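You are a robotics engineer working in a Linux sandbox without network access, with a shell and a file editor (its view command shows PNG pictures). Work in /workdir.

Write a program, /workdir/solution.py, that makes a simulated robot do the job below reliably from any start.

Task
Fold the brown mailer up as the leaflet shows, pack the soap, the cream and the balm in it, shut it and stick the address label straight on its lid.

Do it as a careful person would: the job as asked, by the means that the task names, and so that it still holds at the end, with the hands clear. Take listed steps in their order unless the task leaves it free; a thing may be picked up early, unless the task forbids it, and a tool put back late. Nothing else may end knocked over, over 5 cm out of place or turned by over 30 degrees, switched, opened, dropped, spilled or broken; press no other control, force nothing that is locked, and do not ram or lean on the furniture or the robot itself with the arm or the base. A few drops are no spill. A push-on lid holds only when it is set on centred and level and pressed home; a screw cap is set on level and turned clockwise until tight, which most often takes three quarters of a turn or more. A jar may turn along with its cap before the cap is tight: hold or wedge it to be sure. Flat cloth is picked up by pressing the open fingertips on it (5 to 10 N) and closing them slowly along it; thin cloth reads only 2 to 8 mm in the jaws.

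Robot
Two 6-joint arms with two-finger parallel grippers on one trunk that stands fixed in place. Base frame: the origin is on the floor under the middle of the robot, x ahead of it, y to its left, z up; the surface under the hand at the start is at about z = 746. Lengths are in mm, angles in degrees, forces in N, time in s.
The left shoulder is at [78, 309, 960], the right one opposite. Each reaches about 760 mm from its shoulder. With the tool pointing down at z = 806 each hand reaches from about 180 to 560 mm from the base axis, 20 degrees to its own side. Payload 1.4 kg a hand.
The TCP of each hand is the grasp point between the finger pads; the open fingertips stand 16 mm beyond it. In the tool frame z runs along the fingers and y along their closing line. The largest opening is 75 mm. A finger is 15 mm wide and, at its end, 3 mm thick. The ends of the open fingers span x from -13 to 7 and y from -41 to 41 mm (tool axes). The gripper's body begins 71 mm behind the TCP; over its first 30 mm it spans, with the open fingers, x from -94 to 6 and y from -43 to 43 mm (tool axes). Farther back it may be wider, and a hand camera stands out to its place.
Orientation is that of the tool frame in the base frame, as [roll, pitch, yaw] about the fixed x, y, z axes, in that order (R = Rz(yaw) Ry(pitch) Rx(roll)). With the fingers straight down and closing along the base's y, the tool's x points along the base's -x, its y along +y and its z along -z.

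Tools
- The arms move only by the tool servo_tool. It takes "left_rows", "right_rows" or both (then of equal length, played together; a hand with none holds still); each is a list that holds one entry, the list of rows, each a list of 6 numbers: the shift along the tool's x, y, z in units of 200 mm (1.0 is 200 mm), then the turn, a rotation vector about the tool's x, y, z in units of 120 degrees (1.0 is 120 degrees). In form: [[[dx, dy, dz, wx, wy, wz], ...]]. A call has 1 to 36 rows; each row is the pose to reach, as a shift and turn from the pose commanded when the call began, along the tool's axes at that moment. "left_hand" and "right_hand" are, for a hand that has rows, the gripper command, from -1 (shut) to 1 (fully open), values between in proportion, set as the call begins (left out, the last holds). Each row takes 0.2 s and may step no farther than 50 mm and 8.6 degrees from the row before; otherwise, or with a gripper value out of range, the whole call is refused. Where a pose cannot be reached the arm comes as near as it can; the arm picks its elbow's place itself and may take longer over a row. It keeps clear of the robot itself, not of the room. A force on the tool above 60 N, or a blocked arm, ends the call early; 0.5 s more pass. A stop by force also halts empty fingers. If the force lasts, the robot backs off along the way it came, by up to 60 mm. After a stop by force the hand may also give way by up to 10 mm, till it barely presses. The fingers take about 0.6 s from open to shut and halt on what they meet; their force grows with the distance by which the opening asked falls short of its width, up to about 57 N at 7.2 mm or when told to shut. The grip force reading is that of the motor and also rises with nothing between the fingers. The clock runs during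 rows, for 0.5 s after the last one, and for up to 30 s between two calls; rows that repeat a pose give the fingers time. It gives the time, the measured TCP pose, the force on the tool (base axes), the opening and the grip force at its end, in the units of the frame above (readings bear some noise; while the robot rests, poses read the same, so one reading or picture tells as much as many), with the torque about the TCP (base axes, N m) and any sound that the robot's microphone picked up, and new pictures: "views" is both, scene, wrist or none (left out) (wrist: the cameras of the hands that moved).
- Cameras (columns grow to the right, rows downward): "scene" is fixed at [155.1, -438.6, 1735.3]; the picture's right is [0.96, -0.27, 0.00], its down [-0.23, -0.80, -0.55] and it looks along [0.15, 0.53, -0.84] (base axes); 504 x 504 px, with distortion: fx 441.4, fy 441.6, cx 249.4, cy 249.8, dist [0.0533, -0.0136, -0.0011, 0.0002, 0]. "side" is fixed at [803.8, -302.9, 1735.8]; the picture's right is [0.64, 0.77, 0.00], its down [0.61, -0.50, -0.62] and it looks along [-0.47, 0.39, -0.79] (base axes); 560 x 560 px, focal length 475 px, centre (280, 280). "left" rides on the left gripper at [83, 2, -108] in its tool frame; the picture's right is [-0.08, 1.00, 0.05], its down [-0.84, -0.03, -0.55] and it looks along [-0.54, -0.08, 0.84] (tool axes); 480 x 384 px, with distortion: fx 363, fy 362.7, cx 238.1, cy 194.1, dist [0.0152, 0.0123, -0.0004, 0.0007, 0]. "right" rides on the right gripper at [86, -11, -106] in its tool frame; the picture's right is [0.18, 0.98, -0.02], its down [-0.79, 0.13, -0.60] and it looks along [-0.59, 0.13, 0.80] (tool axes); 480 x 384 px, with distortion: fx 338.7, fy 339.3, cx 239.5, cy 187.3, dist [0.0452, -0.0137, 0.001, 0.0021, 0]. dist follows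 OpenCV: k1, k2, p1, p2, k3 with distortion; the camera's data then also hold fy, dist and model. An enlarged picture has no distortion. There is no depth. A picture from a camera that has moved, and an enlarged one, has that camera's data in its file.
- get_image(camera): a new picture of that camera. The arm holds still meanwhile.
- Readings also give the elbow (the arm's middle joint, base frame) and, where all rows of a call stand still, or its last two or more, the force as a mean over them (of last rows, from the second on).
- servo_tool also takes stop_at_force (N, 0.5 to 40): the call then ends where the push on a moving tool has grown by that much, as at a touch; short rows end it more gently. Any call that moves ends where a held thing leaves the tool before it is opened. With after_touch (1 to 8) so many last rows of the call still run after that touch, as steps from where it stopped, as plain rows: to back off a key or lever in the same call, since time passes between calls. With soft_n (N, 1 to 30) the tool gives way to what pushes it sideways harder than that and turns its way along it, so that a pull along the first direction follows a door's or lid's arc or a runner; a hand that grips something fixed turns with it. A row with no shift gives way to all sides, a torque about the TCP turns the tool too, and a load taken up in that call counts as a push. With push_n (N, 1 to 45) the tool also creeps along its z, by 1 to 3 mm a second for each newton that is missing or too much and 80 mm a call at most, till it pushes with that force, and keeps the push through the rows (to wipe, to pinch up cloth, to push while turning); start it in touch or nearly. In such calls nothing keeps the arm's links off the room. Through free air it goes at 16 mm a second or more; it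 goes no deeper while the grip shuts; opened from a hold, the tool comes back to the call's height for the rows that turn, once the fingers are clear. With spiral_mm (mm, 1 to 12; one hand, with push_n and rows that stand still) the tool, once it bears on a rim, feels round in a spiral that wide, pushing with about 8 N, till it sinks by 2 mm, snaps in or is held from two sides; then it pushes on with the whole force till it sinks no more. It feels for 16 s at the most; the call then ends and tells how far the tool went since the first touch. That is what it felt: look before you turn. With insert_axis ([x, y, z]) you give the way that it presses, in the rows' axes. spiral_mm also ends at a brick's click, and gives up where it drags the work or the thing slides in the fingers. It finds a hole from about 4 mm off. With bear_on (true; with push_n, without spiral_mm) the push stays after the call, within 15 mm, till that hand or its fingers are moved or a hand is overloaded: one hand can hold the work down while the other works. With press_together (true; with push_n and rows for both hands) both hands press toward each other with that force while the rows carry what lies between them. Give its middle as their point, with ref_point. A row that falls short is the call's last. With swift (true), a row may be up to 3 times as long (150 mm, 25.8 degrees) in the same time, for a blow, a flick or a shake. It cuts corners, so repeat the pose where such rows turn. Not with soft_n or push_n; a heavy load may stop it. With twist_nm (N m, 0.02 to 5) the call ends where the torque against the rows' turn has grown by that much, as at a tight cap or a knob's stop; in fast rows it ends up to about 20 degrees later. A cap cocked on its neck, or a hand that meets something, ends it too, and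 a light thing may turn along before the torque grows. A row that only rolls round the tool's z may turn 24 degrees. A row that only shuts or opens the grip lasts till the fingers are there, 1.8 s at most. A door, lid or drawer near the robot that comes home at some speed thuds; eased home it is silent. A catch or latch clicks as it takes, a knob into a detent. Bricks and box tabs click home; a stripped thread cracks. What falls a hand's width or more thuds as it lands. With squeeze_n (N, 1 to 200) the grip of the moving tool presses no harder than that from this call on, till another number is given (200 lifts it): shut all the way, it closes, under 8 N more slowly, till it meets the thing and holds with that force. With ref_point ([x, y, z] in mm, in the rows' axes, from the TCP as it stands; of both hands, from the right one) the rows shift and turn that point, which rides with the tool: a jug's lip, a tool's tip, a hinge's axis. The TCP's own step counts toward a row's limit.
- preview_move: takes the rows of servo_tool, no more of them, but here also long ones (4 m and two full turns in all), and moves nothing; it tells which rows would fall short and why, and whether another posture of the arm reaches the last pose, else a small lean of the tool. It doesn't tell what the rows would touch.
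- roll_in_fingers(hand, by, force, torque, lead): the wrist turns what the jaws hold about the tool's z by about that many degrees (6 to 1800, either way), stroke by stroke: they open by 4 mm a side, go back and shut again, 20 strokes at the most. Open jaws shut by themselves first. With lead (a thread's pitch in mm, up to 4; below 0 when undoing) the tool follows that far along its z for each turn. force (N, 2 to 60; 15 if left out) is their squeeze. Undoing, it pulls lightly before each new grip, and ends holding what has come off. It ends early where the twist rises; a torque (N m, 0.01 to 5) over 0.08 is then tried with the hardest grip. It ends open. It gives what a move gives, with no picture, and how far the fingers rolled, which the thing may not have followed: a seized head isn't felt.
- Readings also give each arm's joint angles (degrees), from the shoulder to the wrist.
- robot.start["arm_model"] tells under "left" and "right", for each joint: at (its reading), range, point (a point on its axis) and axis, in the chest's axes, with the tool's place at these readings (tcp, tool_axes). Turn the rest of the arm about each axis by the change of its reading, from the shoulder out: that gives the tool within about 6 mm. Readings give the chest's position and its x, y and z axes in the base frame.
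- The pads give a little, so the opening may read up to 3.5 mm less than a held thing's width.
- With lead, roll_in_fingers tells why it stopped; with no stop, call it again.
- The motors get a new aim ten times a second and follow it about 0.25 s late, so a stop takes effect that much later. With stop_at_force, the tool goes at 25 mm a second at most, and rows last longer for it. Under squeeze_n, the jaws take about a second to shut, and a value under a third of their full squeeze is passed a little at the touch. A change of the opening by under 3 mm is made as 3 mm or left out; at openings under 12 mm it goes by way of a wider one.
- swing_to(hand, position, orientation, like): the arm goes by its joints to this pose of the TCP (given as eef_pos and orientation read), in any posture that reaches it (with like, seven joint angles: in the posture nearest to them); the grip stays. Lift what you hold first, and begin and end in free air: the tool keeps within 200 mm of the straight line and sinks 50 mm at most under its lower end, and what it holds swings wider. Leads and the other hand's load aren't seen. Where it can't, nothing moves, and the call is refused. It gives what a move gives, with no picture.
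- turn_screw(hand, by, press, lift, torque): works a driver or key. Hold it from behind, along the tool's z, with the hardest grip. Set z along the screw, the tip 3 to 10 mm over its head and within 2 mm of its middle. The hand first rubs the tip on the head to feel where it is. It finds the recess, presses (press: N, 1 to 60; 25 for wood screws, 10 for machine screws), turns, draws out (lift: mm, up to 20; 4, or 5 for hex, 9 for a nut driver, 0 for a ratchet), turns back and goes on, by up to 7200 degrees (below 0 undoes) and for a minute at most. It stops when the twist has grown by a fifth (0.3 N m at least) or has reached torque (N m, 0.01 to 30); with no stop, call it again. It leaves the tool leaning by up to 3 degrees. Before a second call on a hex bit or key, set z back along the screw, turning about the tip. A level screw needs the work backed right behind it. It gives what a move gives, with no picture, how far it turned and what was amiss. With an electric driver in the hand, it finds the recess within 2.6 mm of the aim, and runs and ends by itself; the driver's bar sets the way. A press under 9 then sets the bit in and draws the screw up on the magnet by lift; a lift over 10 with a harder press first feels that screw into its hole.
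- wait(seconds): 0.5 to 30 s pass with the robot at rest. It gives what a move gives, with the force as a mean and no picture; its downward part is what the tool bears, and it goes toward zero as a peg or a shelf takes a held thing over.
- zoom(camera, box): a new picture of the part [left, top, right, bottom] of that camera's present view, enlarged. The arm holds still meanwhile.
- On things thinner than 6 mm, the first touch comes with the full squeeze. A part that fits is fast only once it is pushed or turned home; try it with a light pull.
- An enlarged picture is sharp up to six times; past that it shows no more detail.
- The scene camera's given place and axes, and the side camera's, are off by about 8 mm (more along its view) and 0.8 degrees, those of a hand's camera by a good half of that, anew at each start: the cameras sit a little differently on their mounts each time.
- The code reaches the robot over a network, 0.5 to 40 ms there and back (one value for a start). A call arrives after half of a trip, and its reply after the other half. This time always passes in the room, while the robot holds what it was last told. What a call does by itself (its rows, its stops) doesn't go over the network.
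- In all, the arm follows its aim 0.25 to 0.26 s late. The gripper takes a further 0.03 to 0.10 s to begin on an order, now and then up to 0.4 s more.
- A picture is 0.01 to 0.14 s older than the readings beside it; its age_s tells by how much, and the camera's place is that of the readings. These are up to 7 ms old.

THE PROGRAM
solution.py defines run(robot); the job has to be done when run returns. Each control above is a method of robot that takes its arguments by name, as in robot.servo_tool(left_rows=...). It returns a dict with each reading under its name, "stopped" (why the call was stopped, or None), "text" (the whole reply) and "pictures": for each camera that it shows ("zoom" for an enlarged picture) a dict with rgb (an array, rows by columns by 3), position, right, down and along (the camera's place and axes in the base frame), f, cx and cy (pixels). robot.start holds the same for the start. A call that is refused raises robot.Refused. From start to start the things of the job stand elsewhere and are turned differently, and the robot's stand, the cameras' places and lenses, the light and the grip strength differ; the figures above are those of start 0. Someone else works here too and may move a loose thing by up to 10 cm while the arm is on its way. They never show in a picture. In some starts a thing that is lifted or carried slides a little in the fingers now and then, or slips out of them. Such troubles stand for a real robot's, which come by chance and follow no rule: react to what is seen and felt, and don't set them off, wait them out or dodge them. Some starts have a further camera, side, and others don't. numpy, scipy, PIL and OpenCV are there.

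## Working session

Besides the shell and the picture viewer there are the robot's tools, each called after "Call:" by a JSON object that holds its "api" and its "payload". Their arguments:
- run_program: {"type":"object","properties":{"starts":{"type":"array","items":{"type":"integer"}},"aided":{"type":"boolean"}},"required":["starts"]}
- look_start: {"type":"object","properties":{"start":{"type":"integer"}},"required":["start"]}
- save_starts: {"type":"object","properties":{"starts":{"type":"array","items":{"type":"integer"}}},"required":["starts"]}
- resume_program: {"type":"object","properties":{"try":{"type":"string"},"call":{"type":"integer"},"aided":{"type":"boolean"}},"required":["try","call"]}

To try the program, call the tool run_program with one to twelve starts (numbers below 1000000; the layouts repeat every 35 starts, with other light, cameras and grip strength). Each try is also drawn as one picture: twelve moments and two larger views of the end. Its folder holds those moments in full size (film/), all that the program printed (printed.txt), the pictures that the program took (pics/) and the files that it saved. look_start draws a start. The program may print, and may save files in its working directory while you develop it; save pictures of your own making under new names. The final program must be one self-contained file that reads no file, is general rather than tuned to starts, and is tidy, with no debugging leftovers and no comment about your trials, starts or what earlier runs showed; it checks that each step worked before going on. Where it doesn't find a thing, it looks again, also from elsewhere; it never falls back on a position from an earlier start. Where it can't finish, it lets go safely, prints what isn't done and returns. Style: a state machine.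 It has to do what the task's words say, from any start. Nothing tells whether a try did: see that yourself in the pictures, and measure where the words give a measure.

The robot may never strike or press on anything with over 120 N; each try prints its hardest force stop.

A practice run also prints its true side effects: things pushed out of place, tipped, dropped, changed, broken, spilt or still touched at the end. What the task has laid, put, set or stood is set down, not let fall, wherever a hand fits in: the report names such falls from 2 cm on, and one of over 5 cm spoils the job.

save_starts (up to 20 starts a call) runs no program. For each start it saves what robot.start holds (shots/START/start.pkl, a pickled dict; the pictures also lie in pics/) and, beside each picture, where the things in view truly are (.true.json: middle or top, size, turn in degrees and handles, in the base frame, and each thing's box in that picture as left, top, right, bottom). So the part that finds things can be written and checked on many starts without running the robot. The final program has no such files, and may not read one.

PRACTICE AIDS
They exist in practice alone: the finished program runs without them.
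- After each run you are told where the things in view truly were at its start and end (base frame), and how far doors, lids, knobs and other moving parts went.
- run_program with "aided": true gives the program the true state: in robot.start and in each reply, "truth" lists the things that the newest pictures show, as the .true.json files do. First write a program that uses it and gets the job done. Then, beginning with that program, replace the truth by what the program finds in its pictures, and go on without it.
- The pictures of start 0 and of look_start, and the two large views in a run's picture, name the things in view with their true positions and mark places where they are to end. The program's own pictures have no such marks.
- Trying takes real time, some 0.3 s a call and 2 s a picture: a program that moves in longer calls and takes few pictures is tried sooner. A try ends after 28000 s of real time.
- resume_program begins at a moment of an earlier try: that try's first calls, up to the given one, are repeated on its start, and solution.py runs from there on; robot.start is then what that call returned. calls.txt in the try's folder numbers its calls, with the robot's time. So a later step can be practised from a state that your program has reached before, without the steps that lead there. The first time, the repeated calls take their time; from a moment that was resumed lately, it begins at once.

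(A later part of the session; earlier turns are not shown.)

```bash
cd /workdir && cat src/i_sides.py && cat src/e_survey.py
```

```text
from h_walls import *  # DEV


# ---------------------------------------------------------------- the double side walls

def on_flap(outer, roll, along):
    """How far out from the side crease, and how high, a point on the inner wall's outer face is."""
    return (polar(TOP_AT - WIDTH, outer) + polar(INNER_AT - TOP_AT, outer + roll / 2) + polar(along, outer + roll)
            + polar(MID, outer + roll - 90) + (0, MID))


class SideFolder(WallFolder):

    def take_front(self, hand, shapes=()):
        """Grip the front wall from above. That squares it, and the box then goes with this hand."""
        if self.holds.get(hand) == "front":
            return
        self.release(hand)
        s, opening = SIGN[hand], 44
        upright = self.shape({"front": 90})

        def at(way, lean, v):
            return fork(self.rim("front", (-DEPTH - HEIGHT, s * v), 180, upright), way, THICK, 90, lean, depth=28)

        options = [(w, b, v) for w in (1, -1) for b in range(-40, 41, 10) for v in (24, 40, 56)]
        centres, radii, _ = body_spheres(self.arms[hand], [at(*o) for o in options], 0)
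        across = (radii - s * apply(inv(self.place), centres)[..., 1]).max(1)
        pose = at(*self.choose(hand, list(zip(across / 80, options)),
                               [(at, {**upright, **a}, opening) for a in shapes or [{}]], False, ["front"]))
        self.go(hand, shifted(pose, 45 * EZ), opening, [pose])
        self.rig.grip(hand, 0)
        st(self, "took", hand)  # TRACE
        self.holds[hand] = "front"
        if not 1 < self.arms[hand].opening < 5:
            raise Failure("the front wall is not in the fingers")
        self.rig.press(hand, -12 * EZ)
        slip = gap(self.place, self.arms[hand].pose)[:3] - gap(self.place, pose)[:3]
        self.angles, self.grasp = upright, shifted(inv(self.place) @ pose, slip * EY)
        self.follow(hand)

    def take_side(self, hand):
        """Grip a finished side wall from above, near its front end."""
        if self.holds.get(hand) == "side":
            return
        s = SIGN[hand]
        crease = self.rim("bottom", (-12, s * WIDTH), s * 90)

        def at(lean):
            return fork(crease, s, 9.7, 0, -s * lean, MID, 42)

        pose = at(*self.choose(hand, [(abs(b - 48) / 50, (b,)) for b in range(20, 57, 4)], [(at, self.angles, 36)],
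                               skip=[n for n in PANELS if n.startswith(hand) and "wing" not in n]))
        self.go(hand, shifted(pose, 36 * EZ), 36, [pose])
        self.rig.grip(hand, 0)
        st(self, "took", hand)  # TRACE
        self.holds[hand] = "side"
        if not 6 < self.arms[hand].opening < 12:
            raise Failure("the side wall is not in the fingers")
        self.grasp = inv(self.place) @ pose
        self.rig.press(hand, -6 * EZ)

    def follow(self, hand):
        """The box stands where the hand that grips it has got to."""
        pose = self.arms[hand].pose
        turn = placed(0, 0, heading_of(pose @ inv(self.grasp)))
        self.place = shifted(turn, (pose[:3, 3] - apply(turn, self.grasp[:3, 3])) * vec(1, 1, 0))

    def carry(self, hand, place):
        """Slide the held box to another place."""
        self.shove(hand, [place @ self.grasp] * 2, [np.zeros(3), -8 * EZ], 50)
        self.follow(hand)

    def heel(self, hand, rise):
        """Roll the held box so that its flap on the far side from this hand leaves the table."""
        foot = EAR_END if self.angles[hand + " back ear"] < 45 else WIDTH
        pose = self.place @ hinge(SIGN[hand] * foot * EY, -SIGN[hand] * EX, math.degrees(rise / (foot + INNER_END))) @ self.grasp
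        self.shove(hand, [pose, pose], [np.zeros(3), -12 * EZ * (rise == 0)], 40)
        if rise == 0:
            self.follow(hand)

    def raise_flap(self, hand):
        """Carry the side flap up by its edge until the outer wall stands and the inner wall leans in."""
        s, opening = SIGN[hand], 30
        crease = self.rim("bottom", (-2, s * WIDTH), s * 90)
        length = INNER_END - INNER_AT

        def at(lean, outer, roll):
            tilt = np.interp(outer, (10, 90), (40, 25))
            tip = on_flap(outer, roll, length) - polar(15, max(outer + roll, 90 - tilt))
            return fork(crease, s, opening, tilt, -s * lean * min(1, outer / 60), tip[0], max(tip[1], 4))

        steps = ((10, 8), (25, 12), (45, 16), (65, 22), (82, 32), (92, 50), (94, 75))
        lean, = self.choose(hand, [(b / 200, (b,)) for b in range(0, 41, 5)],
                            [(lambda b, k=k: at(b, *k), self.angles, opening) for k in steps[2::2]])
        self.go(hand, fork(crease, s, 50, 40, 0, 180, 75), 50)
        edge = on_flap(self.angles[hand + " outer"], self.angles[hand + " top"] + self.angles[hand + " inner"], length)
        self.heel(other(hand), max(72 - edge[1], 1))
        st(self, "heeled", other(hand))  # TRACE
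        self.rig.line(hand, [fork(crease, s, 50, 40, 0, *tip) for tip in ((150, 56), (108, 38))], 50)
        self.heel(other(hand), 0)
        crease = self.rim("bottom", (-2, s * WIDTH), s * 90)
        st(self, "under", hand)  # TRACE
        self.shove(hand, [at(lean, *k) for k in steps[1:]], [crease[:3, :3] @ vec(0, *polar(1, sum(k) + 90)) for k in steps[1:]],
                   60, opening)
        st(self, "flap up", hand)  # TRACE
        self.rig.call("wait", seconds=5)
        self.rig.line(hand, [at(lean, *k) for k in ((85, 55), (65, 40), (45, 28), (32, 22))], 80)
        st(self, "flap eased", hand)  # TRACE
        self.angles.update({hand + " outer": 36, hand + " top": 33, hand + " inner": 3})

    def roll_flap(self, hand):
        """One finger rolls the inner wall over the ears, the other backs the outer wall; then they pinch."""
        s, wide = SIGN[hand], 62
        crease = self.rim("bottom", (28, s * WIDTH), s * 90)
        outer, roll = self.angles[hand + " outer"], self.angles[hand + " top"] + self.angles[hand + " inner"]

        def over(lean, outer, roll, tilt, off=0.0):
            tip = on_flap(outer, roll, 38) + polar(off + 1, outer + roll - 90) + polar(wide, -tilt)
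            less = np.interp(outer + roll, (80, 200), (lean - 22, 0))
            return shifted(fork(crease, s, wide, tilt, s * (less - lean), *tip), -1.2 * less * self.place[:3, 0])

        def astride(lean, opening, height, tilt):
            return fork(crease, s, opening, tilt, -s * lean, MID, height)

        steep = np.clip(112 - outer - roll, 20, 50)
        steps = [(outer, roll, steep, 10), ((outer + 85) / 2, roll + 8, steep)]
        steps += [k for k in ((86, 55, 22), (92, 80, 20)) if k[1] > roll + 8] + [(92, 108, 15)]
        lean, = self.choose(hand, [(b / 50, (b,)) for b in (44, 48)],
                            [(lambda b: over(b, *steps[0]), self.angles, wide),
                             (lambda b: over(b, *steps[-1]), self.angles, wide),
                             (lambda b: astride(b, 12, 25, 0), self.angles, 30)],
                            skip=[n for n in PANELS if n.startswith(hand) and "wing" not in n])
        if outer + roll < 180:
            self.go(hand, over(lean, *steps[0]), wide)
            self.shove(hand, [over(lean, *k) for k in steps[1:]],
                       [crease[:3, :3] @ vec(0, *polar(1 + k[1] / 40, k[0] + k[1] + 90)) for k in steps[1:]], 45)
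        else:
            self.go(hand, shifted(astride(lean, 75, 85, 6), 28 * crease[:3, 1]), 75, [shifted(astride(lean, 75, 45, 6), 22 * crease[:3, 1])])
        st(self, "over", hand)  # TRACE
        self.holds[hand] = "side"
        for opening, height, tilt in ((52, 38, 6), (36, 30, 2), (20, 24, 0)):
            self.shove(hand, [astride(lean, opening, height, tilt)] * 2, [-1.5 * EZ] * 2, 50, opening)
        self.angles.update({f"{hand} {part}": 90.0 for part in ("outer", "top", "inner", "front ear", "back ear")})
        arm, palm = self.arms[hand], 66 - 79 * math.cos(math.radians(lean)) + 6.5 * math.sin(math.radians(lean))
        for attempt in range(9):
            self.rig.play({hand: [astride(lean, 9, palm + 8, 0)] * 5}, {hand: 0}, squeeze_n=200)
            st(self, "shut", hand)  # TRACE
            if arm.opening < 6:
                raise Failure(f"the {hand} wall is not in the fingers")
            if arm.opening > 9.8 + 0.3 * attempt:
                # The tabs scrape on the bottom: rolling the shut hand outward lifts the inner wall.
                self.rig.line(hand, [astride(lean, 14, palm + 12, 9)] * 3)
                st(self, "sheared", hand)  # TRACE
            elif self.rig.heard.count("click") < 2:
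                # The tabs stand on the bottom: with a slack grip the palm presses them into their slots.
                self.rig.grip(hand, 0, squeeze_n=9)
                self.shove(hand, [astride(lean, 9, palm + k, 0) for k in (0, 0, 0, 0, 9, 9, 9)],
                           [-min(12 + 2 * attempt, 24) * k * EZ for k in (1, 1, 1, 1, 0, 0, 0)], 30)
                st(self, "press", hand)  # TRACE
            if self.rig.heard.count("click") > 1:
                break
            self.rig.grip(hand, 26, squeeze_n=200)
        if "click" not in self.rig.heard:
            self.angles.update({f"{hand} outer": 80, f"{hand} top": 75, f"{hand} inner": 55})
            raise Failure(f"the tabs of the {hand} wall did not click home")
        self.rig.play({hand: [astride(lean, 9, palm + 4, 0)] * 3}, {hand: 0}, {hand: [-6 * EZ]}, squeeze_n=200)
        self.rig.heard = ""
        self.walls.append(hand)
        self.angles.update(front=89.5, back=89.5)
        self.follow(other(hand))
        self.grasp = inv(self.place) @ arm.pose
from d_plan import *  # DEV


# ---------------------------------------------------------------- the bench

def other(hand):
    return HANDS[1 - HANDS.index(hand)]


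class Bench:
    """What is known of the table, and the moves that any step may use."""

    def __init__(self, robot):
        self.rig = Rig(robot)
        self.arms = self.rig.arms
        self.place = self.seen_place = None
        self.angles, self.seen_angles = dict.fromkeys(PANELS, 0.0), dict.fromkeys(PANELS, 0.0)
        self.walls, self.shaken, self.trusted = [], False, []
        self.obstacles = {}
        self.holds, self.grasp = {}, None
        self.goods, self.packed, self.burdens, self.label = {}, [], {}, None

    def boxes(self):
        """Place and half sizes of all that the hands keep clear of, the robot's own plate included."""
        left, right = (apply(arm.foot(arm.errors), arm.chain.points[0]) for arm in self.arms.values())
        x, y, z = (left + right) / 2
        turn = math.degrees(math.atan2(right[0] - left[0], left[1] - right[1]))
        return [(placed(x, y, turn, z - 74), vec(112, 424, 30)), *self.obstacles.values()]

    def room(self, hand, poses, opening=0.0):
        """Per pose, the room (mm) to the table, each thing on it, the other arm and the joints' ends."""
        arm, mate = self.arms[hand], self.arms[other(hand)]
        centres, radii, margin = body_spheres(arm, poses, opening, True)
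        theirs, their_radii, _ = body_spheres(mate, mate.pose, mate.opening)
        free = [centres[..., 2]] + [box_distance(centres, place, half) for place, half in self.boxes()]
        if self.place is not None:
            free.append(card_distance(centres, self.place, self.angles))
        return np.stack([(f - radii).min(-1) for f in free]
                        + [6 * margin, sphere_gap(centres, radii, theirs, their_radii) - 10,
                           plate_gap(arm, arm.posture(poses)[0], opening)], -1)

    def route(self, hand, target, opening):
        """Row poses through free air to the target; it goes over or round what is in the way."""
        arm = self.arms[hand]
        start = arm.goal
        ends = np.minimum(12.0, self.room(hand, [start, target], opening) - 1.5)

        def spare(poses):
            away = np.array([np.linalg.norm(poses[:, :3, 3] - p[:3, 3], axis=1) for p in (start, target)])
            need = np.minimum(12.0, np.min(ends[:, None] + 0.1 * np.maximum(away - 60, 0)[..., None], 0))
            return (self.room(hand, poses, opening) - need).min(-1)

        for height, back in ((0, 0), (50, 0), (100, 0), (0, 70), (160, 0), (130, 70), (220, 0), (200, 100), (280, 0)):
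            exits = [backed(p, back) for p in (start, target)]
            over = [shifted(p, EZ * max(0, height - apply(p, TIP)[2])) for p in exits]
            stops = [start, *(self.within_reach(hand, p) for p in (exits[0], *over, exits[1])), target]
            path = [p for a, b in zip(stops, stops[1:]) if np.abs(gap(a, b)).max() > 0.05
                    for p in self.rig.sweep(hand, a, b)] or [target]
            fine = np.array([blend(a, b, s) for a, b in zip([start] + path, path) for s in (0.25, 0.5, 0.75, 1)])
            if spare(fine).min() >= 0:
                return path
        corners = search_way(*arm.posture([start, target])[0], lambda q: spare(arm.poses(q)) >= 0)
        note("search", hand, corners is not None and len(corners), ends.min(1), ends.argmin(1))  # TRACE
        if corners is None:
            raise Failure(f"there is no free way for the {hand} hand")
        path = [start]
        for a, b in zip(corners, corners[1:]):
            leg = arm.poses(joint_line(a, b))
            for pose, after in zip(leg, leg[1:]):
                if steps_between(path[-1], after, 40, 7) > 1:
                    path.append(pose)
            path += [leg[-1]] * 2
        return path[1:-2] + [target]

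    def within_reach(self, hand, pose):
        arm = self.arms[hand]
        for _ in range(6):
            q = arm.posture(pose)[0]
            if q[2] > 0:
                break
            pose = shifted(pose, 25 * unit((apply(arm.stand, arm.chain.points[0]) - pose[:3, 3]) * vec(1, 1, 0)))
        if arm.chain.margin(q) > 3:
            return pose
        return arm.true_pose(np.clip(q, arm.chain.low + 3, arm.chain.high - 3), 0.0)

    def go(self, hand, target, grip=None, then=(), speed=60):
        """Travel to the target, then on along straight lines through the poses in then."""
        arm = self.arms[hand]
        target = arm.relaxed(target, 2)
        path = self.route(hand, target, max(arm.opening, grip or 0))
        if grip is not None and grip < arm.opening - 6 and self.room(hand, arm.goal, 0).min() < 12:
            # The fingers may still be astride something: they shut once they are away from it.
            self.rig.play({hand: path})
            path = [target] * 2
        if then:
            path += [target] + through(target, then, speed)
        self.rig.play({hand: path}, None if grip is None else {hand: grip})

    def peer(self, hand, pose):
        """The hand camera's picture from this pose, once the arm has come to rest."""
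        self.go(hand, pose, 0, [pose])
        return self.rig.picture(hand)

    def rest_pose(self, hand):
        return self.arms[hand].true_pose(vec(-35, -8, 112, 68, 90, 0), 0.0)

    def park(self, hand):
        self.go(hand, self.rest_pose(hand), 0)

    def find_blank(self):
        """Place the flat blank by the fixed cameras, and those cameras by the blank."""
        found = {}
        for camera in self.rig.fixed:
            view = self.rig.picture(camera)
            ahead = placed(400, 0, 0)
            place, _ = search_blank(view, inv(ahead) @ view.pose, (200, 300), np.arange(-180, 180, 3), 5)
            place = ahead @ place
            view = self.rig.close_up(camera, apply(place, cut_edges({})[0] * 1.08))
            place = place @ search_blank(view, inv(place) @ view.pose, (24, 24), np.arange(-4, 4.1), 2)[0]
            seen, _, good, share = fit_camera(view, inv(place) @ view.pose, {}, [25, 25, 15, 1, 1, 2],
                                              [6, 4, 3, 2, 1.5, 1.2])
            note("blank", camera, good, share, place[:2, 3])  # TRACE
            if good > 130 and share > 0.35:
                found[camera] = (good, place, seen)
        if not found:
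            return False
        self.place = self.seen_place = max(found.values(), key=lambda f: f[0])[1]
        for camera, (_, _, seen) in found.items():
            self.rig.fixed[camera].pose = self.place @ seen
        self.trusted = list(found)
        return True

    def sight_blank(self, hand, view, wide):
        """Measure the hand camera's pose against the flat blank and keep it for the arm's calibration."""
        arm = self.arms[hand]
        pose = inv(self.place) @ view.pose
        if wide:
            pose = inv(search_blank(view, pose, (70, 70), np.arange(-10.5, 10.6, 1.5), 3)[0]) @ pose
        seen, info, good, share = fit_camera(view, pose, {}, [30, 30, 30, 5, 5, 5], [8, 6, 4, 3, 2, 1.5, 1.2])
        note("sight", hand, good, share, gap(inv(self.place) @ arm.pose, seen @ inv(arm.eye())))  # TRACE
        if good < 60 or share < 0.62:
            return not wide and self.sight_blank(hand, view, True)
        spread = 3 * np.linalg.inv(info + 1e-6 * np.eye(6)) + np.diag([0.3] * 3 + [0.05] * 3) ** 2
        arm.sights.append((arm.q, arm.slack, self.place, seen, np.linalg.cholesky(np.linalg.inv(spread)).T))
        return True

    def calibrate(self, hand):
        """Look at the blank from many sides, to learn where this hand truly is."""
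        arm, s = self.arms[hand], SIGN[hand]
        views, arm.sights = [], []
        for x, y, z, heading, tilt, spin in (
                (-20, 90, 190, 0, 0, 180), (0, 110, 140, 90, 20, 120), (30, 130, 100, 90, 10, 75),
                (60, 120, 80, 80, 40, 170), (-30, 150, 80, 90, 50, 215), (-20, 60, 90, 100, 40, 270),
                (-50, 0, 110, 180, 35, 260), (20, -40, 120, 0, 0, 225), (-60, -70, 100, 270, 15, 170),
                (-60, 40, 90, 190, 40, 90), (110, 60, 110, 180, 25, 100), (60, 40, 100, 20, 20, 165),
                (-80, 80, 75, 0, 15, 190)):
            tip = self.place[:3, 3] + vec(x, s * y, z)
            options = [tip_pose(tip, leaning(s * heading, tilt * k, s * (180 + (spin - 180) * k)))
                       for k in (1, 0.85, 0.7, 0.5, 0.3)] + [tip_pose(tip, leaning(s * 150, 25, s * 170))]
            usable = np.flatnonzero(self.room(hand, options).min(-1) > 20)
            if not len(usable):
                continue
            views.append(self.peer(hand, options[usable[0]]))
            if len(views) in (3, 8):
                arm.trace_fingers(views)
            if self.sight_blank(hand, views[-1], len(arm.sights) < 5):
                misfit = arm.calibrate()
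        if len(arm.sights) < 6 or np.median(misfit) > 4:
            raise Failure(f"the {hand} hand's camera does not make out the blank")
        card = apply(self.place, plan_grid((-100, -80), (220, 80), 10, THICK))
        pixels = [(view, view.project(card, view.pose)) for view in views]
        arm.tint = np.median(np.vstack([sample(v.layers, px)[sample(v.free, px) > 0.99] for v, px in pixels]), 0)
        note("calibrated", hand, misfit, arm.errors)  # TRACE
```

```bash
cd /workdir && cat src/g_sight.py
```

```text
from f_moves import *  # DEV


# ---------------------------------------------------------------- finding things
# Colours are taken relative to the blank's brown, which cancels each camera's cast.

BOARD, CARTON_HEIGHT, FEEDER_HEIGHT = 6.0, 18.5, 75.0
CARTONS = {"cream": vec(97, 30), "balm": vec(70, 22), "soap": vec(82, 48)}
LABEL = vec(57, 38, 0)
CORNERS = np.array([(x, y, z) for x in (1, -1) for y in (1, -1) for z in (1, -1)], float)


def corners(block):
    return apply(block.place, CORNERS * block.half)


def coloured(view, tint, name, brightness=0.25):
    """The pixels that have this thing's colour."""
    light, red, yellow = np.moveaxis(cv2.GaussianBlur(view.layers, (0, 0), 0.7) - tint, -1, 0)
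    mask = {"soap": (red < -0.35) & (yellow > -0.18), "cream": (yellow < -0.42) & (red < -0.22), "balm": red > 0.13,
            "paper": (light > brightness) & (yellow < -0.1) & (np.abs(red + 0.16) < 0.1)}[name]
    return (mask & (view.free > 0.99)).astype(np.uint8)


def patches(mask, link):
    """Convex outlines of the largest patches in a mask; gaps up to link pixels are bridged."""
    count, labels = cv2.connectedComponents(cv2.dilate(mask, np.ones((link, link))))
    sizes = np.bincount(labels[mask > 0], minlength=count)
    return [cv2.convexHull(np.argwhere((labels == i) & (mask > 0))[:, ::-1].astype(np.float32))[:, 0]
            for i in np.argsort(-sizes)[:3] if sizes[i] > 60]


def white_patches(view, tint, link):
    """Outlines of white patches, the brightest first."""
    for brightness in (0.6, 0.42, 0.25, 0.1):
        yield from patches(cv2.morphologyEx(coloured(view, tint, "paper", brightness), cv2.MORPH_OPEN, np.ones((3, 3))), link)


def fit_carton(view, tint, name, floor=BOARD):
    """The carton, flat or on its side, whose outline matches a patch of its colour, if one shows whole."""
    clear = cv2.erode(view.free, np.ones((5, 5)), borderValue=0)
    ways = np.array([polar(1, a) for a in range(0, 360, 10)]).T
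    length, broad = CARTONS[name]
    for hull in patches(coloured(view, tint, name), 9):
        if sample(clear, hull).min() < 0.99:
            continue
        for width, height in ((broad, CARTON_HEIGHT), (CARTON_HEIGHT, broad)):
            def carton(x):
                return Block(placed(*x[:3], floor + height / 2), vec(*x[3:], height) / 2)

            flat = view.on_plane(hull, view.pose, floor + height / 2)
            middle, size, yaw = cv2.minAreaRect(flat[:, :2].astype(np.float32))
            reach = (hull @ ways).max(0) + 1.3
            fit = least_squares(lambda x: (view.project(corners(carton(x)), view.pose) @ ways).max(0) - reach,
                                np.r_[middle, yaw + 90 * (size[1] > size[0]), length, width], loss="soft_l1", max_nfev=30)
            if (np.abs(fit.x[3:] - (length, width)) < 3 + 0.15 * vec(length, width)).all() and fit.fun.std() < 2:
                return carton(fit.x)
    return None


def fit_board(view, cartons):
    """The board under the cartons: the rectangle round them that stands out best from the table."""
    free = view.free.copy()
    for carton in cartons:
        cv2.fillConvexPoly(free, cv2.convexHull(view.project(corners(carton), view.pose).astype(np.int32)), 0)
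    free, red = cv2.erode(free, np.ones((11, 11)), borderValue=0), cv2.GaussianBlur(view.layers[..., 1], (0, 0), 1.5)
    middle, steps = np.mean([c.place[:2, 3] for c in cartons], 0), np.arange(-200, 201, 2.0)

    def span(yaw, length, width):
        px = view.project(apply(placed(*middle, yaw), plan_grid((-200, -width / 3), (201, width / 3), 2, BOARD)), view.pose)
        rise = (np.clip(np.gradient(sample(red, px), axis=1), -0.02, 0.02) * (sample(free, px) > 0.99)).sum(0)
        size, centre = steps - steps[:, None], (steps + steps[:, None]) / 2
        score = rise[:, None] - rise - 0.1 * ((size / length - 1) / 0.09) ** 4 - 0.1 * (centre / 60) ** 2
        score -= 10 * sum(np.abs((c.place[:2, 3] - middle) @ polar(1, yaw) - centre) > size / 2 - 10 for c in cartons)
        return score.max(), centre.flat[score.argmax()], size.flat[score.argmax()] / 2

    fits = {yaw: np.array([span(yaw, 272, 150), span(yaw + 90, 150, 272)]).T for yaw in range(0, 180, 2)}
    yaw = max(fits, key=lambda k: fits[k][0].sum())
    return Block(placed(*middle, yaw) @ frame(p=(*fits[yaw][1], 0)), vec(*fits[yaw][2], BOARD - 4))


def label_rim():
    """Points along the label's edges and their outward normals, in the label's frame."""
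    parts = [(LABEL * (n + k * np.cross(EZ, n)), n) for n in (EX, -EX, EY, -EY) for k in np.linspace(-0.85, 0.85, 18)]
    return map(np.array, zip(*parts))


def fit_label(view, tint, height):
    """The label's place, if it shows lying at about this height."""
    points, normals = label_rim()
    for hull in white_patches(view, tint, 3):
        middle, size, yaw = cv2.minAreaRect(view.on_plane(hull, view.pose, height)[:, :2].astype(np.float32))
        if np.abs(np.sort(size) - 2 * LABEL[1::-1] - 4).max() > 20:
            continue
        place = placed(*middle, wrap(yaw + 90 * (size[1] > size[0]), 180), height)

        def measure(x, spread):
            px, outside = (view.project(apply(place @ placed(*x), p), view.pose) for p in (points, points + normals))
            across = unit(outside - px)
            offsets, values, free = profiles(view, px, across, np.ceil(2.5 * spread + 3))
            white = np.exp(values[..., 0] - tint[0]) - 2 * values[..., 2]
            fall = -ndimage.gaussian_filter1d(white, 1.5, axis=1, order=1) * ndimage.minimum_filter1d(free, 9, axis=1)
            offset, strength = peaks(offsets, fall / 0.06, spread)
            found = px + offset[:, None] * across
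            return (lambda y: ((view.project(apply(place @ placed(*y), points), view.pose) - found) * across).sum(1),
                    np.clip(strength - 0.4, 0, 1))

        x, _, misfit, weight = refine(np.zeros(4), (20, 20, 15, 2), measure, (10, 7, 5, 3, 2, 1.5))
        if ((np.abs(misfit) < 2) & (weight > 0)).mean() > 0.65:
            return Block(place @ placed(*x), LABEL)
    return None


def fit_leaflet(view, tint, beyond):
    """A block for the leaflet's stand: its foot is the near edge of a large white patch."""
    clear = cv2.erode(view.free, np.ones((5, 5)), borderValue=0)
    for hull in white_patches(view, tint, 7):
        rim = np.vstack([np.linspace(a, b, 2 + int(np.linalg.norm(b - a) / 3)) for a, b in zip(hull, np.roll(hull, 1, 0))])
        rim = view.on_plane(rim[(view.rays(rim, view.pose)[:, 2] < -0.2) & (sample(clear, rim) > 0.99)], view.pose, 0)
        if cv2.contourArea(hull) < 8000 or not len(rim) or rim[:, 0].min() < beyond:
            continue
        turned = {yaw: rim @ rot(EZ, yaw) for yaw in range(-24, 25)}
        feet = {yaw: p[p[:, 0] < p[:, 0].min() + 5] for yaw, p in turned.items()}
        lengths = {yaw: 8 * len(np.unique(foot[:, 1] // 8)) for yaw, foot in feet.items()}
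        yaw = max(lengths, key=lengths.get)
        if lengths[yaw] > 140:
            return Block(placed(0, 0, yaw) @ frame(p=feet[yaw].mean(0) + 98 * EX), vec(100, 300, 220))
    return None


class Looker(Mover):
    """Finds things with the hands' cameras, from one viewpoint after another."""

    def views(self, hand, spots):
        """Pictures of each (points, way toward the camera, distance) that the hand can look at."""
        for points, way, distance in spots:
            try:
                view = self.peer(hand, self.lookout(hand, points, vec(*way), distance))
            except Failure as trouble:
                note("no view:", trouble)  # TRACE
                continue
            yield view

    def beside(self, side):
        """Spots that cover the table on one side of the mailer."""
        x, y = self.place[:2, 3]
        return [(CORNERS * (110, 110, 0) + ((x + 420) / 2 + dx, 0.6 * y + SIGN[side] * dy, 20), (-0.15 - dx / 400, 0, 1), 440)
                for dx, dy in ((0, 390), (90, 330), (-80, 470), (80, 500), (-80, 300), (0, 560), (150, 420), (0, 220))]

    def around(self, block, distance):
        """Spots for a close look at a thing, and for wider ones in case it has been moved."""
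        return [(corners(block) + (dx, dy, 0), (-0.15, -dy / 300, 1), k * distance)
                for dx, dy, k in ((0, 0, 1), (0, 0, 1.6), (50, 60, 1.6), (-50, -60, 1.6))]

    def find_cartons(self, names, spots):
        missing, tint, board = set(names), self.arms["left"].tint, self.obstacles.get("board")
        for view in self.views("left", spots):
            for name in set(CARTONS) - set(self.packed):
                carton = fit_carton(view, tint, name)
                if carton and board and box_distance(carton.place[:3, 3] * (1, 1, 0), *board) > 10:
                    carton = fit_carton(view, tint, name, 0)
                if carton:
                    self.goods[name] = self.obstacles[name] = carton
                    missing.discard(name)
                    check(self, name, carton)  # TRACE
            if not missing:
                return
        raise Failure(f"the {' and the '.join(sorted(missing))} cannot be found")

    def lies_inside(self, name):
        """Whether a look into the open box shows this carton."""
        inside = Block(self.place @ frame(p=(0, 0, HEIGHT / 2)), vec(DEPTH, WIDTH, HEIGHT / 2))
        spots = [(corners(inside), self.place[:3, :3] @ way, 330) for way in ((-0.25, 0.1, 1), (0, 0.4, 1))]
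        for view in self.views("left", spots):
            px = np.argwhere(coloured(view, self.arms["left"].tint, name))[:, ::-1].astype(float)
            points = view.on_plane(px, view.pose, HEIGHT / 2) if len(px) else np.zeros((0, 3))
            distances = np.linalg.norm(points - view.pose[:3, 3], axis=1)[box_distance(points, *inside) < 5]
            note("inside", name, ((distances / view.f[0]) ** 2).sum() / CARTONS[name].prod())  # TRACE
            if ((distances / view.f[0]) ** 2).sum() > 0.2 * CARTONS[name].prod():
                return True
        return False

    def find_board(self):
        cartons = list(self.goods.values())
        whole = Block(frame(p=np.mean([c.place[:3, 3] for c in cartons], 0)), vec(120, 120, 0))
        view = next(self.views("left", self.around(whole, 440)), None) or self.rig.picture("left")
        self.obstacles["board"] = fit_board(view, cartons)
        check(self, "order board", self.obstacles["board"])  # TRACE

    def find_label(self, spots):
        for view in self.views("right", spots):
            label = fit_label(view, self.arms["right"].tint, FEEDER_HEIGHT)
            if label:
                self.label = self.obstacles["label"] = label
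                self.obstacles["feeder"] = Block(label.place @ frame(p=(28, 0, -40)), vec(58, 60, 37))
                self.obstacles["right"] = Block(placed(400, label.place[1, 3] - 430, 0), vec(400, 300, 85))
                check(self, "address label", label)  # TRACE
                return
        raise Failure("the label cannot be found")

    def find_leaflet(self, hand):
        rear = apply(self.place, cut_edges({})[0])[:, 0].max()
        middle = vec(max(rear, 620), self.place[1, 3] / 2, 0)
        spots = [(middle + CORNERS * (50, 170, 0) + (dx, dy, 0), (-1, 0.3 * SIGN[hand], 1.3), 480)
                 for dx, dy in ((80, 0), (140, 0), (80, -120), (80, 120))]
        for view in self.views(hand, spots):
            leaflet = fit_leaflet(view, self.arms[hand].tint, rear - 90)
            if leaflet:
                self.obstacles["leaflet"] = leaflet
                note("leaflet", apply(leaflet.place, (-100, 0, 0)), heading_of(leaflet.place), "rear", rear)  # TRACE
                return
        raise Failure("the leaflet cannot be found")

    def sighting(self, view, hands, doubt):
        """The view's edges, apart from where these arms are in the picture."""
        for arm in (self.arms[hand] for hand in hands):
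            centres, radii, _ = body_spheres(arm, arm.pose, arm.opening)
            radii = radii + 3 + 20 * (radii > 35)
            for px, radius, depth in zip(view.project(centres, view.pose), radii, apply(inv(view.pose), centres)[:, 2]):
                if depth > radius:
                    cv2.circle(view.free, (int(px[0]), int(px[1])), int(radius * view.f[0] / depth), 0, -1)
        return Sighting(view, doubt)

    def overviews(self, points):
        return [self.sighting(self.rig.close_up(camera, points), HANDS, 1.0) for camera in self.trusted]

    def doubts(self):
        """How far (degrees) each fold may be from what is expected."""
        doubts = {n: 40 if self.shaken or abs(a - self.seen_angles[n]) > 8 else 3.5 for n, a in self.angles.items()}
        for side in self.walls:
            doubts.update({n: 1.5 for n in PANELS if n.startswith(side) and "wing" not in n}, front=1, back=1)
        doubts["bottom"] *= self.angles["bottom"] > 1 or self.seen_angles["bottom"] > 1
        return doubts

    def check_blank(self):
        """The blank must have lain still while it served as the cameras' measure."""
        seen = Estimate(self.place, self.angles, dict.fromkeys(PANELS, 0), self.overviews(apply(self.place, 1.1 * cut_edges({})[0])))
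        if seen.fit().share() < 0.55 or steps_between(self.place, seen.place, 3, 1.5) > 1:
            raise Failure("the blank has been moved")

    def seek_mailer(self):
        """Search widely for a mailer that is not where it was thought to be."""
        for hand in HANDS:
            if hand not in self.holds:
                self.park(hand)
        count = steps_between(self.seen_place, self.place, 70, 25)
        guesses = [blend(self.seen_place, self.place, (i + 0.5) / count) for i in range(count)]
        sightings = self.overviews(guesses[count // 2][:3, 3] + 420 * CORNERS * (1, 1, 0))
        self.place = max((Estimate(guess, self.angles, self.doubts(), sightings).seek_place(132, 4, 36, 3)
                          for guess in guesses), key=Estimate.merit).place
        note("sought", self.place[:2, 3], heading_of(self.place))  # TRACE

    def look(self, hand, *panels):
        """Measure the mailer's place and folds. This hand looks from more sides until it is sure of these panels."""
        sightings, best = [], None
        begin_look(self)  # TRACE
        for x, y in ((-0.5, 0.7), (-0.9, 0.1), (0.2, 0.7), (-0.2, -0.2)):
            rims = [apply(self.panel(n), np.pad(PANELS[n].outline, ((0, 0), (0, 1)))) for n in ("bottom", "front", *panels)]
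            spot = np.vstack(rims), self.place[:3, :3] @ (x, SIGN[hand] * y, 1), 330
            sightings += [self.sighting(view, [other(hand)], 2.0) for view in self.views(hand, [spot])]
            overviews = self.overviews(apply(self.place, 1.15 * np.vstack([cut_edges(a)[0] for a in (self.angles, self.seen_angles)])))
            fits = []
            for angles in (self.angles, self.seen_angles):
                fits.append(Estimate(self.place, angles, self.doubts(), sightings + overviews).fit())
                if fits[0].sound or max(abs(self.angles[n] - self.seen_angles[n]) for n in PANELS) < 12:
                    break
            best = max(fits, key=Estimate.merit)
            if best.share() < 0.55:
                note("lost", best.share())  # TRACE
                sightings, best = [], None
                self.seek_mailer()
            elif sightings and not best.vague()[np.isin(NAMES, panels)].any():
                break
        end_look(self, hand, panels, best)  # TRACE
        if best is None:
            raise Failure("the mailer cannot be made out")
        if self.grasp is not None:
            self.grasp = inv(best.place) @ self.place @ self.grasp
        self.place = self.seen_place = best.place
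        self.angles, self.seen_angles, self.shaken = best.angles, best.angles, False
```

```bash
cd /workdir && export OMP_NUM_THREADS=1 && tools/sm 080 -w | cut -c1-260
```

```text
176 | 402:LbackE 84/90 | 413:LbackE 84/90 | 457 lost 0.27 | 465 lost 0.31 | 473 lost 0.29 | 481 lost 0.30 | 485 lid: !the mailer cannot be made out <> | 495 lost 0.34 | 503 lost 0.41 | 511 lost 0.25 | 519 lost 0.35 | 523 lid: !the mailer cannot be made out <> 
177 | 77 survey: !the soap cannot be found <> | 160 survey: !the soap cannot be found <> | 243 survey: !the soap cannot be found <> | END survey
178 | 228 roll left: !a move of the left hand ended early <roll_flap,grip> | 253:UNSOUND,LfrontE 82/90 | 258:Linner 103/65 | 264 roll left: !the left wall is not in the fingers <> | 302 roll left: !the left wall is not in the fingers <> | END roll left
179 | front x2 | 463:tuck 83/88 | 467 peel: !a move of the right hand ended early <take_label,go> | 477:Lwing 75/89 | 481 peel: !a move of the right hand ended early <take_label,go> | 491:Rwing 76/89 | 495 peel: !a move of the right hand ended early <take_labe
180 | 155:Rwing -20/0 | 174:Rwing -21/0 | 182:Rwing -33/0 | 190:UNSOUND,Rwing -44/0 | 377 face: !a move of the right hand ended early <carry,shove> | 391 lost 0.16 | face x2 | 524:tuck 84/90 | label off [ 2.6 -0.9 2.2 0. 0. 0.7 | END rub
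181 | wing right x4 | 453:tuck 83/88 | label off [ 4. 1.2 1. 0. 0. -0.6 | END rub
182 | 374:OFF [-5.7  2.  -0. ] | 426 lid: !a move of the left hand ended early <shut_lid,grip> | 438 lost 0.12 | 446 lost 0.47 | 454 lid: !the left hand has no room for its move <take_side> | 464 lid: !the left hand has no room for its move <take_side> | END l
183 | label off [1.2 1.4 0. 0. 0. 0.2 | END rub
```

```bash
cd /workdir && export OMP_NUM_THREADS=1 && cat tools/data.py | head -60; cat tools/show.py | head -50; grep -n "soap\|cream\|balm" runs/080_start177/notes.txt | head -20 | cut -c1-220
```

```text
"""offline access to logged pictures with the program's own classes"""
import sys,pickle,os,glob,numpy as np,json,time
sys.path.insert(0,'/workdir/tools')
from sheet import sheet
src='\n'.join(l for f in sorted(glob.glob('/workdir/src/[a-z]_*.py')) for l in open(f).read().split('\n') if not l.endswith('# DEV'))
open('/tmp/all.py','w').write(src); G={'__name__':'sol','CHECKPOINT':''}; exec(compile(src,'/tmp/all.py','exec'),G)
globals().update({k:v for k,v in G.items() if k!='__name__'}); thaw=G['_thaw']
def load(run): return pickle.load(open(glob.glob(f'/workdir/runs/{run}')[0]+'/log.pkl','rb'))
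def job_of(run,k=0,cls='Labeller'):
    f=sorted(glob.glob(f'/workdir/runs/{run}/ck_*.pkl'),key=lambda f:int(f.split('_')[-1][:-4]))[k]
    c=G.get('Job',G[cls]); job=c.__new__(c); job.__dict__.update(thaw(pickle.load(open(f,'rb'))[1])); job.arms=job.rig.arms; return job
def view_of(job,e):
    for h,a in job.arms.items(): a.q,a.slack,a.opening=e['q'][h]
    (c,p),=e['reply']['pictures'].items()
    if c in HANDS: return c,job.arms[c].view(p)
    v=View(p); c=min(e['fixed'],key=lambda k:np.linalg.norm(e['fixed'][k][:2,3]-v.pose[:2,3])); v.pose=job.rig.fixed[c].pose; return c,v
def pics(L): return [e for e in L if e['reply'].get('pictures')]
def all_truth(L):
    T={}
    for e in L:
        for t in e['reply'].get('truth',[]): T.setdefault(t['name'],t)
    return T
def work_from_true(job,T):
    m=T['brown mailer']; return job.place@inv(placed(*m['centre'][:2],m['yaw']+90,m['centre'][2]-1.5))
"""show.py [run] [-c cols] [-s scale] [-n from to] [-k cams]: contact sheet of a run's pictures"""
import sys,glob,pickle,cv2,numpy as np,argparse
sys.path.insert(0,'/workdir/tools')
from sheet import sheet
p=argparse.ArgumentParser(); p.add_argument('run',nargs='?'); p.add_argument('-c',type=int,default=3); p.add_argument('-s',type=int,default=420); p.add_argument('-n',type=int,nargs=2,default=(0,99999)); p.add_argument('-i',type=int,nargs='*'); p.add_argument('-k',default='')
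a=p.parse_args()
run=sorted(glob.glob('/workdir/runs/'+(a.run or '')+'*'))[-1]
ims=[]
for e in pickle.load(open(run+'/log.pkl','rb')):
    for c,pic in e['reply'].get('pictures',{}).items():
        if a.n[0]<=e['n']<=a.n[1] and (not a.k or c in a.k) and (not a.i or e['n'] in a.i):
            im=pic['rgb']; k=a.s/im.shape[1]; im=cv2.resize((255*np.clip(im/np.percentile(im,99.5),0,1)**.75).astype(np.uint8),None,fx=k,fy=k,interpolation=cv2.INTER_AREA if k<1 else cv2.INTER_CUBIC)
            cv2.putText(im,'%d %s'%(e['n'],c),(4,16),0,.5,(0,255,255),1); ims.append(im)
print(run,len(ims)); ims=ims or [__import__('numpy').zeros((20,20,3),'uint8')]; sheet(ims,min(a.c,len(ims)),'/workdir/view/a.png')
31:[63 96s] found balm [366.1 472. ] err [-3.1 -1.   0.8  0.5] [0.9 1.9]
32:[63 96s] found cream [365.2 382.7] err [-3.  -0.3  0.8 -0.8] [-2.5 -0.8]
33:[65 98s] found cream [364.8 382.5] err [-3.4 -0.5  0.8 -0.2] [-2.4 -0.9]
34:[69 103s] found balm [368.5 472. ] err [-0.8 -1.   0.8  1.3] [0.4 1.6]
35:[69 103s] found cream [366.8 382.6] err [-1.4 -0.3  0.8  0.4] [ 0.1 -0.6]
36:[77 124s] FAILURE the soap cannot be found ['state_survey', 'find_cartons']
67:[146 223s] found balm [366.  473.1] err [-3.4 -1.8  0.8  0.8] [0.5 2.1]
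68:[146 223s] found cream [365.4 383.9] err [-3.  -1.   0.8 -0.2] [-2.3 -0.8]
69:[148 225s] found cream [365.3 384.1] err [-3.1 -0.9  0.8  0.3] [-2.5 -1.2]
70:[152 230s] found balm [368.3 472.5] err [-1.1 -2.5  0.8  1.1] [0.5 1.5]
71:[152 230s] found cream [367.1 383.3] err [-1.3 -1.7  0.8  0.5] [-0.2 -0.8]
72:[160 252s] FAILURE the soap cannot be found ['state_survey', 'find_cartons']
103:[229 352s] found balm [365.7 474.5] err [-3.3 -1.5  0.8  1. ] [0.3 2.1]
104:[229 352s] found cream [365.2 385.3] err [-2.8 -0.7  0.8 -0.4] [-2.4 -0.8]
105:[231 354s] found cream [365.4 385.8] err [-2.6 -0.2  0.8  0.1] [-2.8 -1. ]
106:[235 359s] found balm [369.4 474.2] err [ 0.4 -1.8  0.8  0.7] [0.8 1.4]
107:[235 359s] found cream [367.8 384.9] err [-0.2 -1.1  0.8  0. ] [-0.2 -0.7]
108:[243 380s] FAILURE the soap cannot be found ['state_survey', 'find_cartons']
```

```bash
cd /workdir && cat src/z_dev.py | cut -c1-240
```

```text
# ---------------------------------------------------------------- development only
import pickle, base64, zlib, time, traceback
np.set_printoptions(precision=1, suppress=True, linewidth=250)
DEV = dict(calls=0, log=[], notes=[], truth=None, clock=0)
def note(*a):
    if not ''.join(map(str, a)).strip(): return
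    DEV['notes'].append('[%d %.0fs] ' % (DEV['calls'], DEV['clock']) + ' '.join('%.2f' % x if isinstance(x, float) else str(x) for x in a))
def trace(rig, tool, args, reply):
    DEV['calls'] += 1
    DEV['clock'] = reply.get('clock', DEV['clock'])
    if 'truth' in reply: DEV['truth'] = reply['truth']
    odd = {k: v for k, v in reply.items() if v and not any(w in k for w in ('text', 'clock', 'stops so', 'stopped in', '_eef', '_orient', 'force', '_torque', '_grip', 'joint', 'elbow', 'chest', 'truth', 'pictures'))}
    if odd and tool not in ('zoom',): note('!!', odd)
    job = DEV.get('job')
    DEV['log'].append(dict(n=DEV['calls'], tool=tool, reply=reply, pose={h: a.pose for h, a in rig.arms.items()}, goal={h: a.goal for h, a in rig.arms.items()},
        aim={h: a.aim for h, a in rig.arms.items()}, eye={h: a.eye() for h, a in rig.arms.items()}, q={h: (a.q, a.slack, a.opening) for h, a in rig.arms.items()}, fixed={c: v.pose for c, v in rig.fixed.items()},
        place=getattr(job, 'place', None), angles=dict(getattr(job, 'angles', {})), wall=time.time()))
def tr(*names):
    out = []
    for t in DEV['truth'] or []:
        n = t['name'].replace('brown mailer ', '').replace(' wall', '').replace('left ', 'L').replace('right ', 'R')
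        if 'now' in t and 'mailer' in t['name'] and (abs(t['now'] - DEV.setdefault('last', {}).get(n, 0)) > 1.5 or n in names):
            out.append('%s=%.0f' % (n, t['now'])); DEV['last'][n] = t['now']
        if n == 'brown mailer':
            b = 'box%s yaw%.0f tilt%s' % ([int(v) for v in t['centre']], t['yaw'] + 90, t['tilt'])
            if b != DEV.get('lastbox'): out.append(b)
            DEV['lastbox'] = b
    return 'TRUE ' + ' '.join(sorted(out))
def lean_of(p):
    z = -p[:3, 2]; heading = math.degrees(math.atan2(z[1], z[0])); tilt = math.degrees(math.acos(np.clip(z[2], -1, 1)))
    x = rot(rot(EZ, heading) @ EY, -tilt) @ p[:3, 0]
    return '%.0f/%.0f/%.0f' % (heading, tilt, math.degrees(math.atan2(x[1], x[0])))
def true_angles():
    return {t['name'][13:].replace(' wall', '').replace('lid wing', 'wing').replace('tuck flap', 'tuck').replace('lid tuck', 'tuck'): t['now'] for t in DEV['truth'] or [] if 'now' in t and 'mailer' in t['name']}
def true_place(job):
    t = thing('brown mailer')
    if t: return job.W @ placed(*t['centre'][:2], t['yaw'] + 90, job.z0)
def anchor(job):
    t = thing('brown mailer')
    if t: job.z0 = t['centre'][2] - 1.5; job.W = job.place @ inv(placed(*t['centre'][:2], t['yaw'] + 90, job.z0))
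def check(job, name, block):
    t = thing(name)
    if t and hasattr(job, 'W'):
        P = job.W @ placed(*t['centre'][:2], t['yaw'] + 90 * ('label' in name or 'board' in name), t['centre'][2])
        note('found', name, block.place[:2, 3], 'err', np.r_[(block.place - P)[:3, 3], wrap(heading_of(block.place) - heading_of(P), 180)], (np.sort(2 * block.half[:2]) - np.sort(t['size'][:2])) * ('label' not in name))
    else: note('found', name, block.place[:3, 3], heading_of(block.place), 2 * block.half)
def st(job, tag, h, spot=TIP):
    a = job.arms[h]; m = inv(job.place)
    note(tag, h[0], 'at', apply(m @ a.pose, spot), 'err', apply(m @ a.pose, spot) - apply(m @ a.goal, spot), 'F', a.force, 'w', a.opening, tr())
def _freeze(o):
    if isinstance(o, View):
        return ('@View', {k: (v.shape if k == 'rgb' else v) for k, v in o.__dict__.items() if k not in ('layers', 'free')})
    if isinstance(o, Block): return ('@@', *o)
    if isinstance(o, Burden): return ('@#', *o)
    if isinstance(o, dict): return {k: _freeze(v) for k, v in o.items()}
    if isinstance(o, (list, tuple)): return type(o)(_freeze(v) for v in o)
    if globals().get(type(o).__name__) is type(o) and hasattr(o, '__dict__'):
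        return ('@' + type(o).__name__, {k: _freeze(v) for k, v in o.__dict__.items() if k != 'robot'})
    return o
def _thaw(o):
    if isinstance(o, tuple) and len(o) == 3 and isinstance(o[0], str) and o[0] == '@#': return Burden(*o[1:])
    if isinstance(o, tuple) and len(o) == 3 and isinstance(o[0], str) and o[0] == '@@': return Block(*o[1:])
    if isinstance(o, tuple) and len(o) == 2 and isinstance(o[0], str) and o[0][0] == '@':
        c = globals()[o[0][1:]]; x = c.__new__(c); x.__dict__.update({k: _thaw(v) for k, v in o[1].items()})
        if c is View: x.rgb = np.zeros(x.rgb, np.uint8)
        return x
    if isinstance(o, dict): return {k: _thaw(v) for k, v in o.items()}
    if isinstance(o, (list, tuple)): return type(o)(_thaw(v) for v in o)
    return o
def checkpoint(job, name):
    pickle.dump((DEV['calls'], _freeze(job.__dict__)), open('ck_%d.pkl' % DEV['calls'], 'wb'))
    note('== CHECKPOINT', name, tr())
def revive(cls, robot):
    if not CHECKPOINT:
        job = cls(robot)
    else:
        DEV['calls'], d = pickle.loads(zlib.decompress(base64.b64decode(CHECKPOINT)))
        job = cls.__new__(cls); job.__dict__.update(_thaw(d)); job.rig.robot = robot; job.arms = job.rig.arms; job.visits = Counter(job.visits)
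    DEV['job'] = job
    for a in job.arms.values(): a.__dict__.setdefault('push', np.zeros(3)); a.__dict__.setdefault('load', [])
    for k, v in dict(seen_place=job.place, seen_angles=dict(job.angles), shaken=False, burdens={}, flaws=[], goods={n: b for n, b in job.obstacles.items() if n in CARTONS}, walls=[s for s in HANDS if job.angles.get(s + ' inner', 0) > 70]).i
    return job
def snap(job, size=190, cams=('scene', 'side'), at=(30, 0, 40)):
    for c in cams:
        if c in job.rig.fixed: job.rig.close_up(c, apply(job.place, np.array(at) + size * np.r_[np.eye(3)[:2], -np.eye(3)[:2]]))
def run(robot):  # replaces the plain run
    t = time.time()
    import signal
    def bark(*a): raise RuntimeError('watchdog')
    signal.signal(signal.SIGVTALRM, bark); signal.setitimer(signal.ITIMER_VIRTUAL, 200 if "MOCK" in globals() else 1500, 5)
    signal.signal(signal.SIGALRM, bark); signal.setitimer(signal.ITIMER_REAL, 6000, 5)
    try:
        main(robot)
    except Exception:
        note(" | ".join(l.strip() for l in traceback.format_exc().split("\n") if l.strip(" ~^") and "File" not in l)[-420:])
    note('wall %.0f cpu %.0f' % (time.time() - t, time.process_time()))
    open('notes.txt', 'w').write('\n'.join(DEV['notes']) + '\n')
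    pickle.dump(DEV['log'], open('log.pkl', 'wb'))
def begin_look(job):
    DEV['first'] = DEV['calls'] + 1; DEV['guess'] = job.place; DEV['t0'] = time.process_time()
def short(n): return n.replace('left ', 'L').replace('right ', 'R').replace(' ear', 'E')
def end_look(job, hand, panels, est):
    seen = {}; t = None; p = None
    for e in DEV['log'][-60:]:
        if e['n'] >= DEV['first'] and e['reply'].get('pictures'):
            DEV['truth'] = e['reply'].get('truth'); seen.update(true_angles()); t = thing('brown mailer') or t
    if t is not None and hasattr(job, 'W'):
        p = job.W @ placed(*t['centre'][:2], t['yaw'] + 90, job.z0)
        if t['tilt'] >= 3 and job.angles['back'] < 20: seen['bottom'] = t['tilt']; seen['front'] = seen.get('front', t['tilt']) - t['tilt']; p = p @ frame(p=(DEPTH * (1 - math.cos(math.radians(t['tilt']))), 0, 0))
    DEV['log'][-1]['look2'] = dict(prior=dict(job.angles), former=dict(job.seen_angles), seen=seen, place=p, guess=job.place, first=DEV['first'], hand=hand, panels=panels, doubts=job.doubts(), state=job.state, got=est and (est.place, est.an
    if est is None: return
    A = est.angles; err = gap(p, est.place)[[0, 1, 5]] if p is not None else np.zeros(3)
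    note('look', gap(DEV['guess'], est.place)[[0, 1, 5]], '%d%%/%d' % (100 * est.share(), len(est.sightings)), '' if est.sound else 'UNSOUND',
         ' '.join('%s %.0f(%.0f)' % (short(n), A[n], min(est.margins[n], 99)) for n in PANELS if abs(A[n] - job.seen_angles[n]) > 5 or abs(A[n] - job.angles[n]) > 5),
         ' '.join('WRONG %s %.0f/%.0f' % (short(n), A[n], a) for n, a in seen.items() if abs(A[n] - a) > 5 + 7 * ('top' in n or 'inner' in n)), 'OFF %s' % err if np.abs(err).max() > 2.2 else '', '%.0fs' % (time.process_time() - DEV['t0']))
def draw(job, poses=None, angles=None, openings=None, name='/workdir/view/d.png', k=1.0):
    out = []; m = inv(job.place); angles = job.angles if angles is None else angles
    for ax in (np.array([[0, -1, 0], [-1, 0, 0]]), np.array([[0, -1, 0], [0, 0, -1]]), np.array([[-1, 0, 0], [0, 0, -1]])):
        im = np.full((420, 460, 3), 255, np.uint8); c = vec(230, 210 if ax[1, 0] else 390)
        P = lambda p: np.round(k * np.asarray(p) @ ax.T + c).astype(np.int32)
        for h, col in zip(HANDS, ((0, 0, 220), (220, 90, 0))):
            a = job.arms[h]; ce, ra, _ = body_spheres(a, (poses or {}).get(h, a.goal), (openings or {}).get(h, a.opening))
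            for p, r in zip(P(apply(m, ce)), ra): cv2.circle(im, tuple(map(int, p)), max(1, int(k * r)), col, 1)
        for n, t in folded(angles).items(): cv2.polylines(im, [P(apply(t, np.c_[PANELS[n].outline, np.full(len(PANELS[n].outline), MID)]))], True, (0, 90, 0), 2)
        for pl, half in job.boxes():
            cv2.polylines(im, [cv2.convexHull(P(apply(m @ pl, np.array([(x, y, z) for x in (1, -1) for y in (1, -1) for z in (1, -1)]) * half)))], True, (120, 120, 120), 1)
        out.append(im)
    cv2.imwrite(name, np.hstack(out))
def why(job, hand, pose, angles, opening=0.0, skip=()):
    arm = job.arms[hand]; q = arm.posture(pose)[0]; c, r, m = body_spheres(arm, pose, opening)
    t = job.arms[other(hand)]; tc, tr_, _ = body_spheres(t, t.goal, t.opening); big = r > 3
    card = {n: (card_distance(c[big], job.place, angles, [k for k in PANELS if k != n]) - r[big]).min() for n in PANELS if n not in skip}
    n = min(card, key=card.get)
    box = [int((box_distance(c, *b) - r).min()) for b in job.boxes()]
    return 'q%s margin %.0f plate %.0f table %.0f mate %.0f %s %.0f boxes %s' % (q.round().astype(int), m, plate_gap(arm, q, opening), (c[big, 2] - r[big]).min(), sphere_gap(c, r, tc, tr_), n, card[n], box)
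def thing(name):
    for t in DEV['truth'] or []:
        if t['name'] == name: return t
def lab(name='address label'): return ' '.join(str(v) for k, v in (thing(name) or {}).items() if k not in ('name', 'box', 'size'))
def shots(job, p, size=90):
    for c in job.rig.fixed: job.rig.close_up(c, p + size * np.r_[np.eye(3), -np.eye(3)])
def enter(job):
    if DEV.get('state') != job.state or job.shaken: checkpoint(job, ' '.join(job.state))
    DEV['state'] = job.state
    return job.state[:len(DEV.get('until', 'x'))] == DEV.get('until')
def failed(job, trouble):
    note('FAILURE', trouble, [f.name for f in traceback.extract_tb(trouble.__traceback__)[1:]]); DEV['fails'] = DEV.get('fails', 0) + 1
    if job.place is not None: shots(job, apply(job.place, (30, 0, 40)), 200)
    return DEV['fails'] > DEV.get('patience', 0)
```

```bash
cd /workdir && export OMP_NUM_THREADS=1 && cat > /tmp/t177.py <<'E'
import sys; sys.path.insert(0,'/workdir/tools')
from data import *
L=load('080_start177'); job=job_of('080_start177',1)
ims=[]
for e in pics(L):
    if 62<=e['n']<=77:
        c,v=view_of(job,e)
        if c!='left': continue
        t=job.arms['left'].tint
        m=coloured(v,t,'soap')
        im=v.rgb.copy(); im2=im.copy(); im2[m>0]=(255,0,255); im2[v.free<0.5]//=3
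        ims+= [im,im2]
        print(e['n'],m.sum(),t)
sheet(ims[:8],4,'/workdir/view/a.png')
E
python3 /tmp/t177.py
```

```text
63 676 [4.6 0.2 0.3]
65 708 [4.6 0.2 0.3]
67 315 [4.6 0.2 0.3]
69 734 [4.6 0.2 0.3]
71 563 [4.6 0.2 0.3]
73 92 [4.6 0.2 0.3]
75 0 [4.6 0.2 0.3]
77 0 [4.6 0.2 0.3]
```

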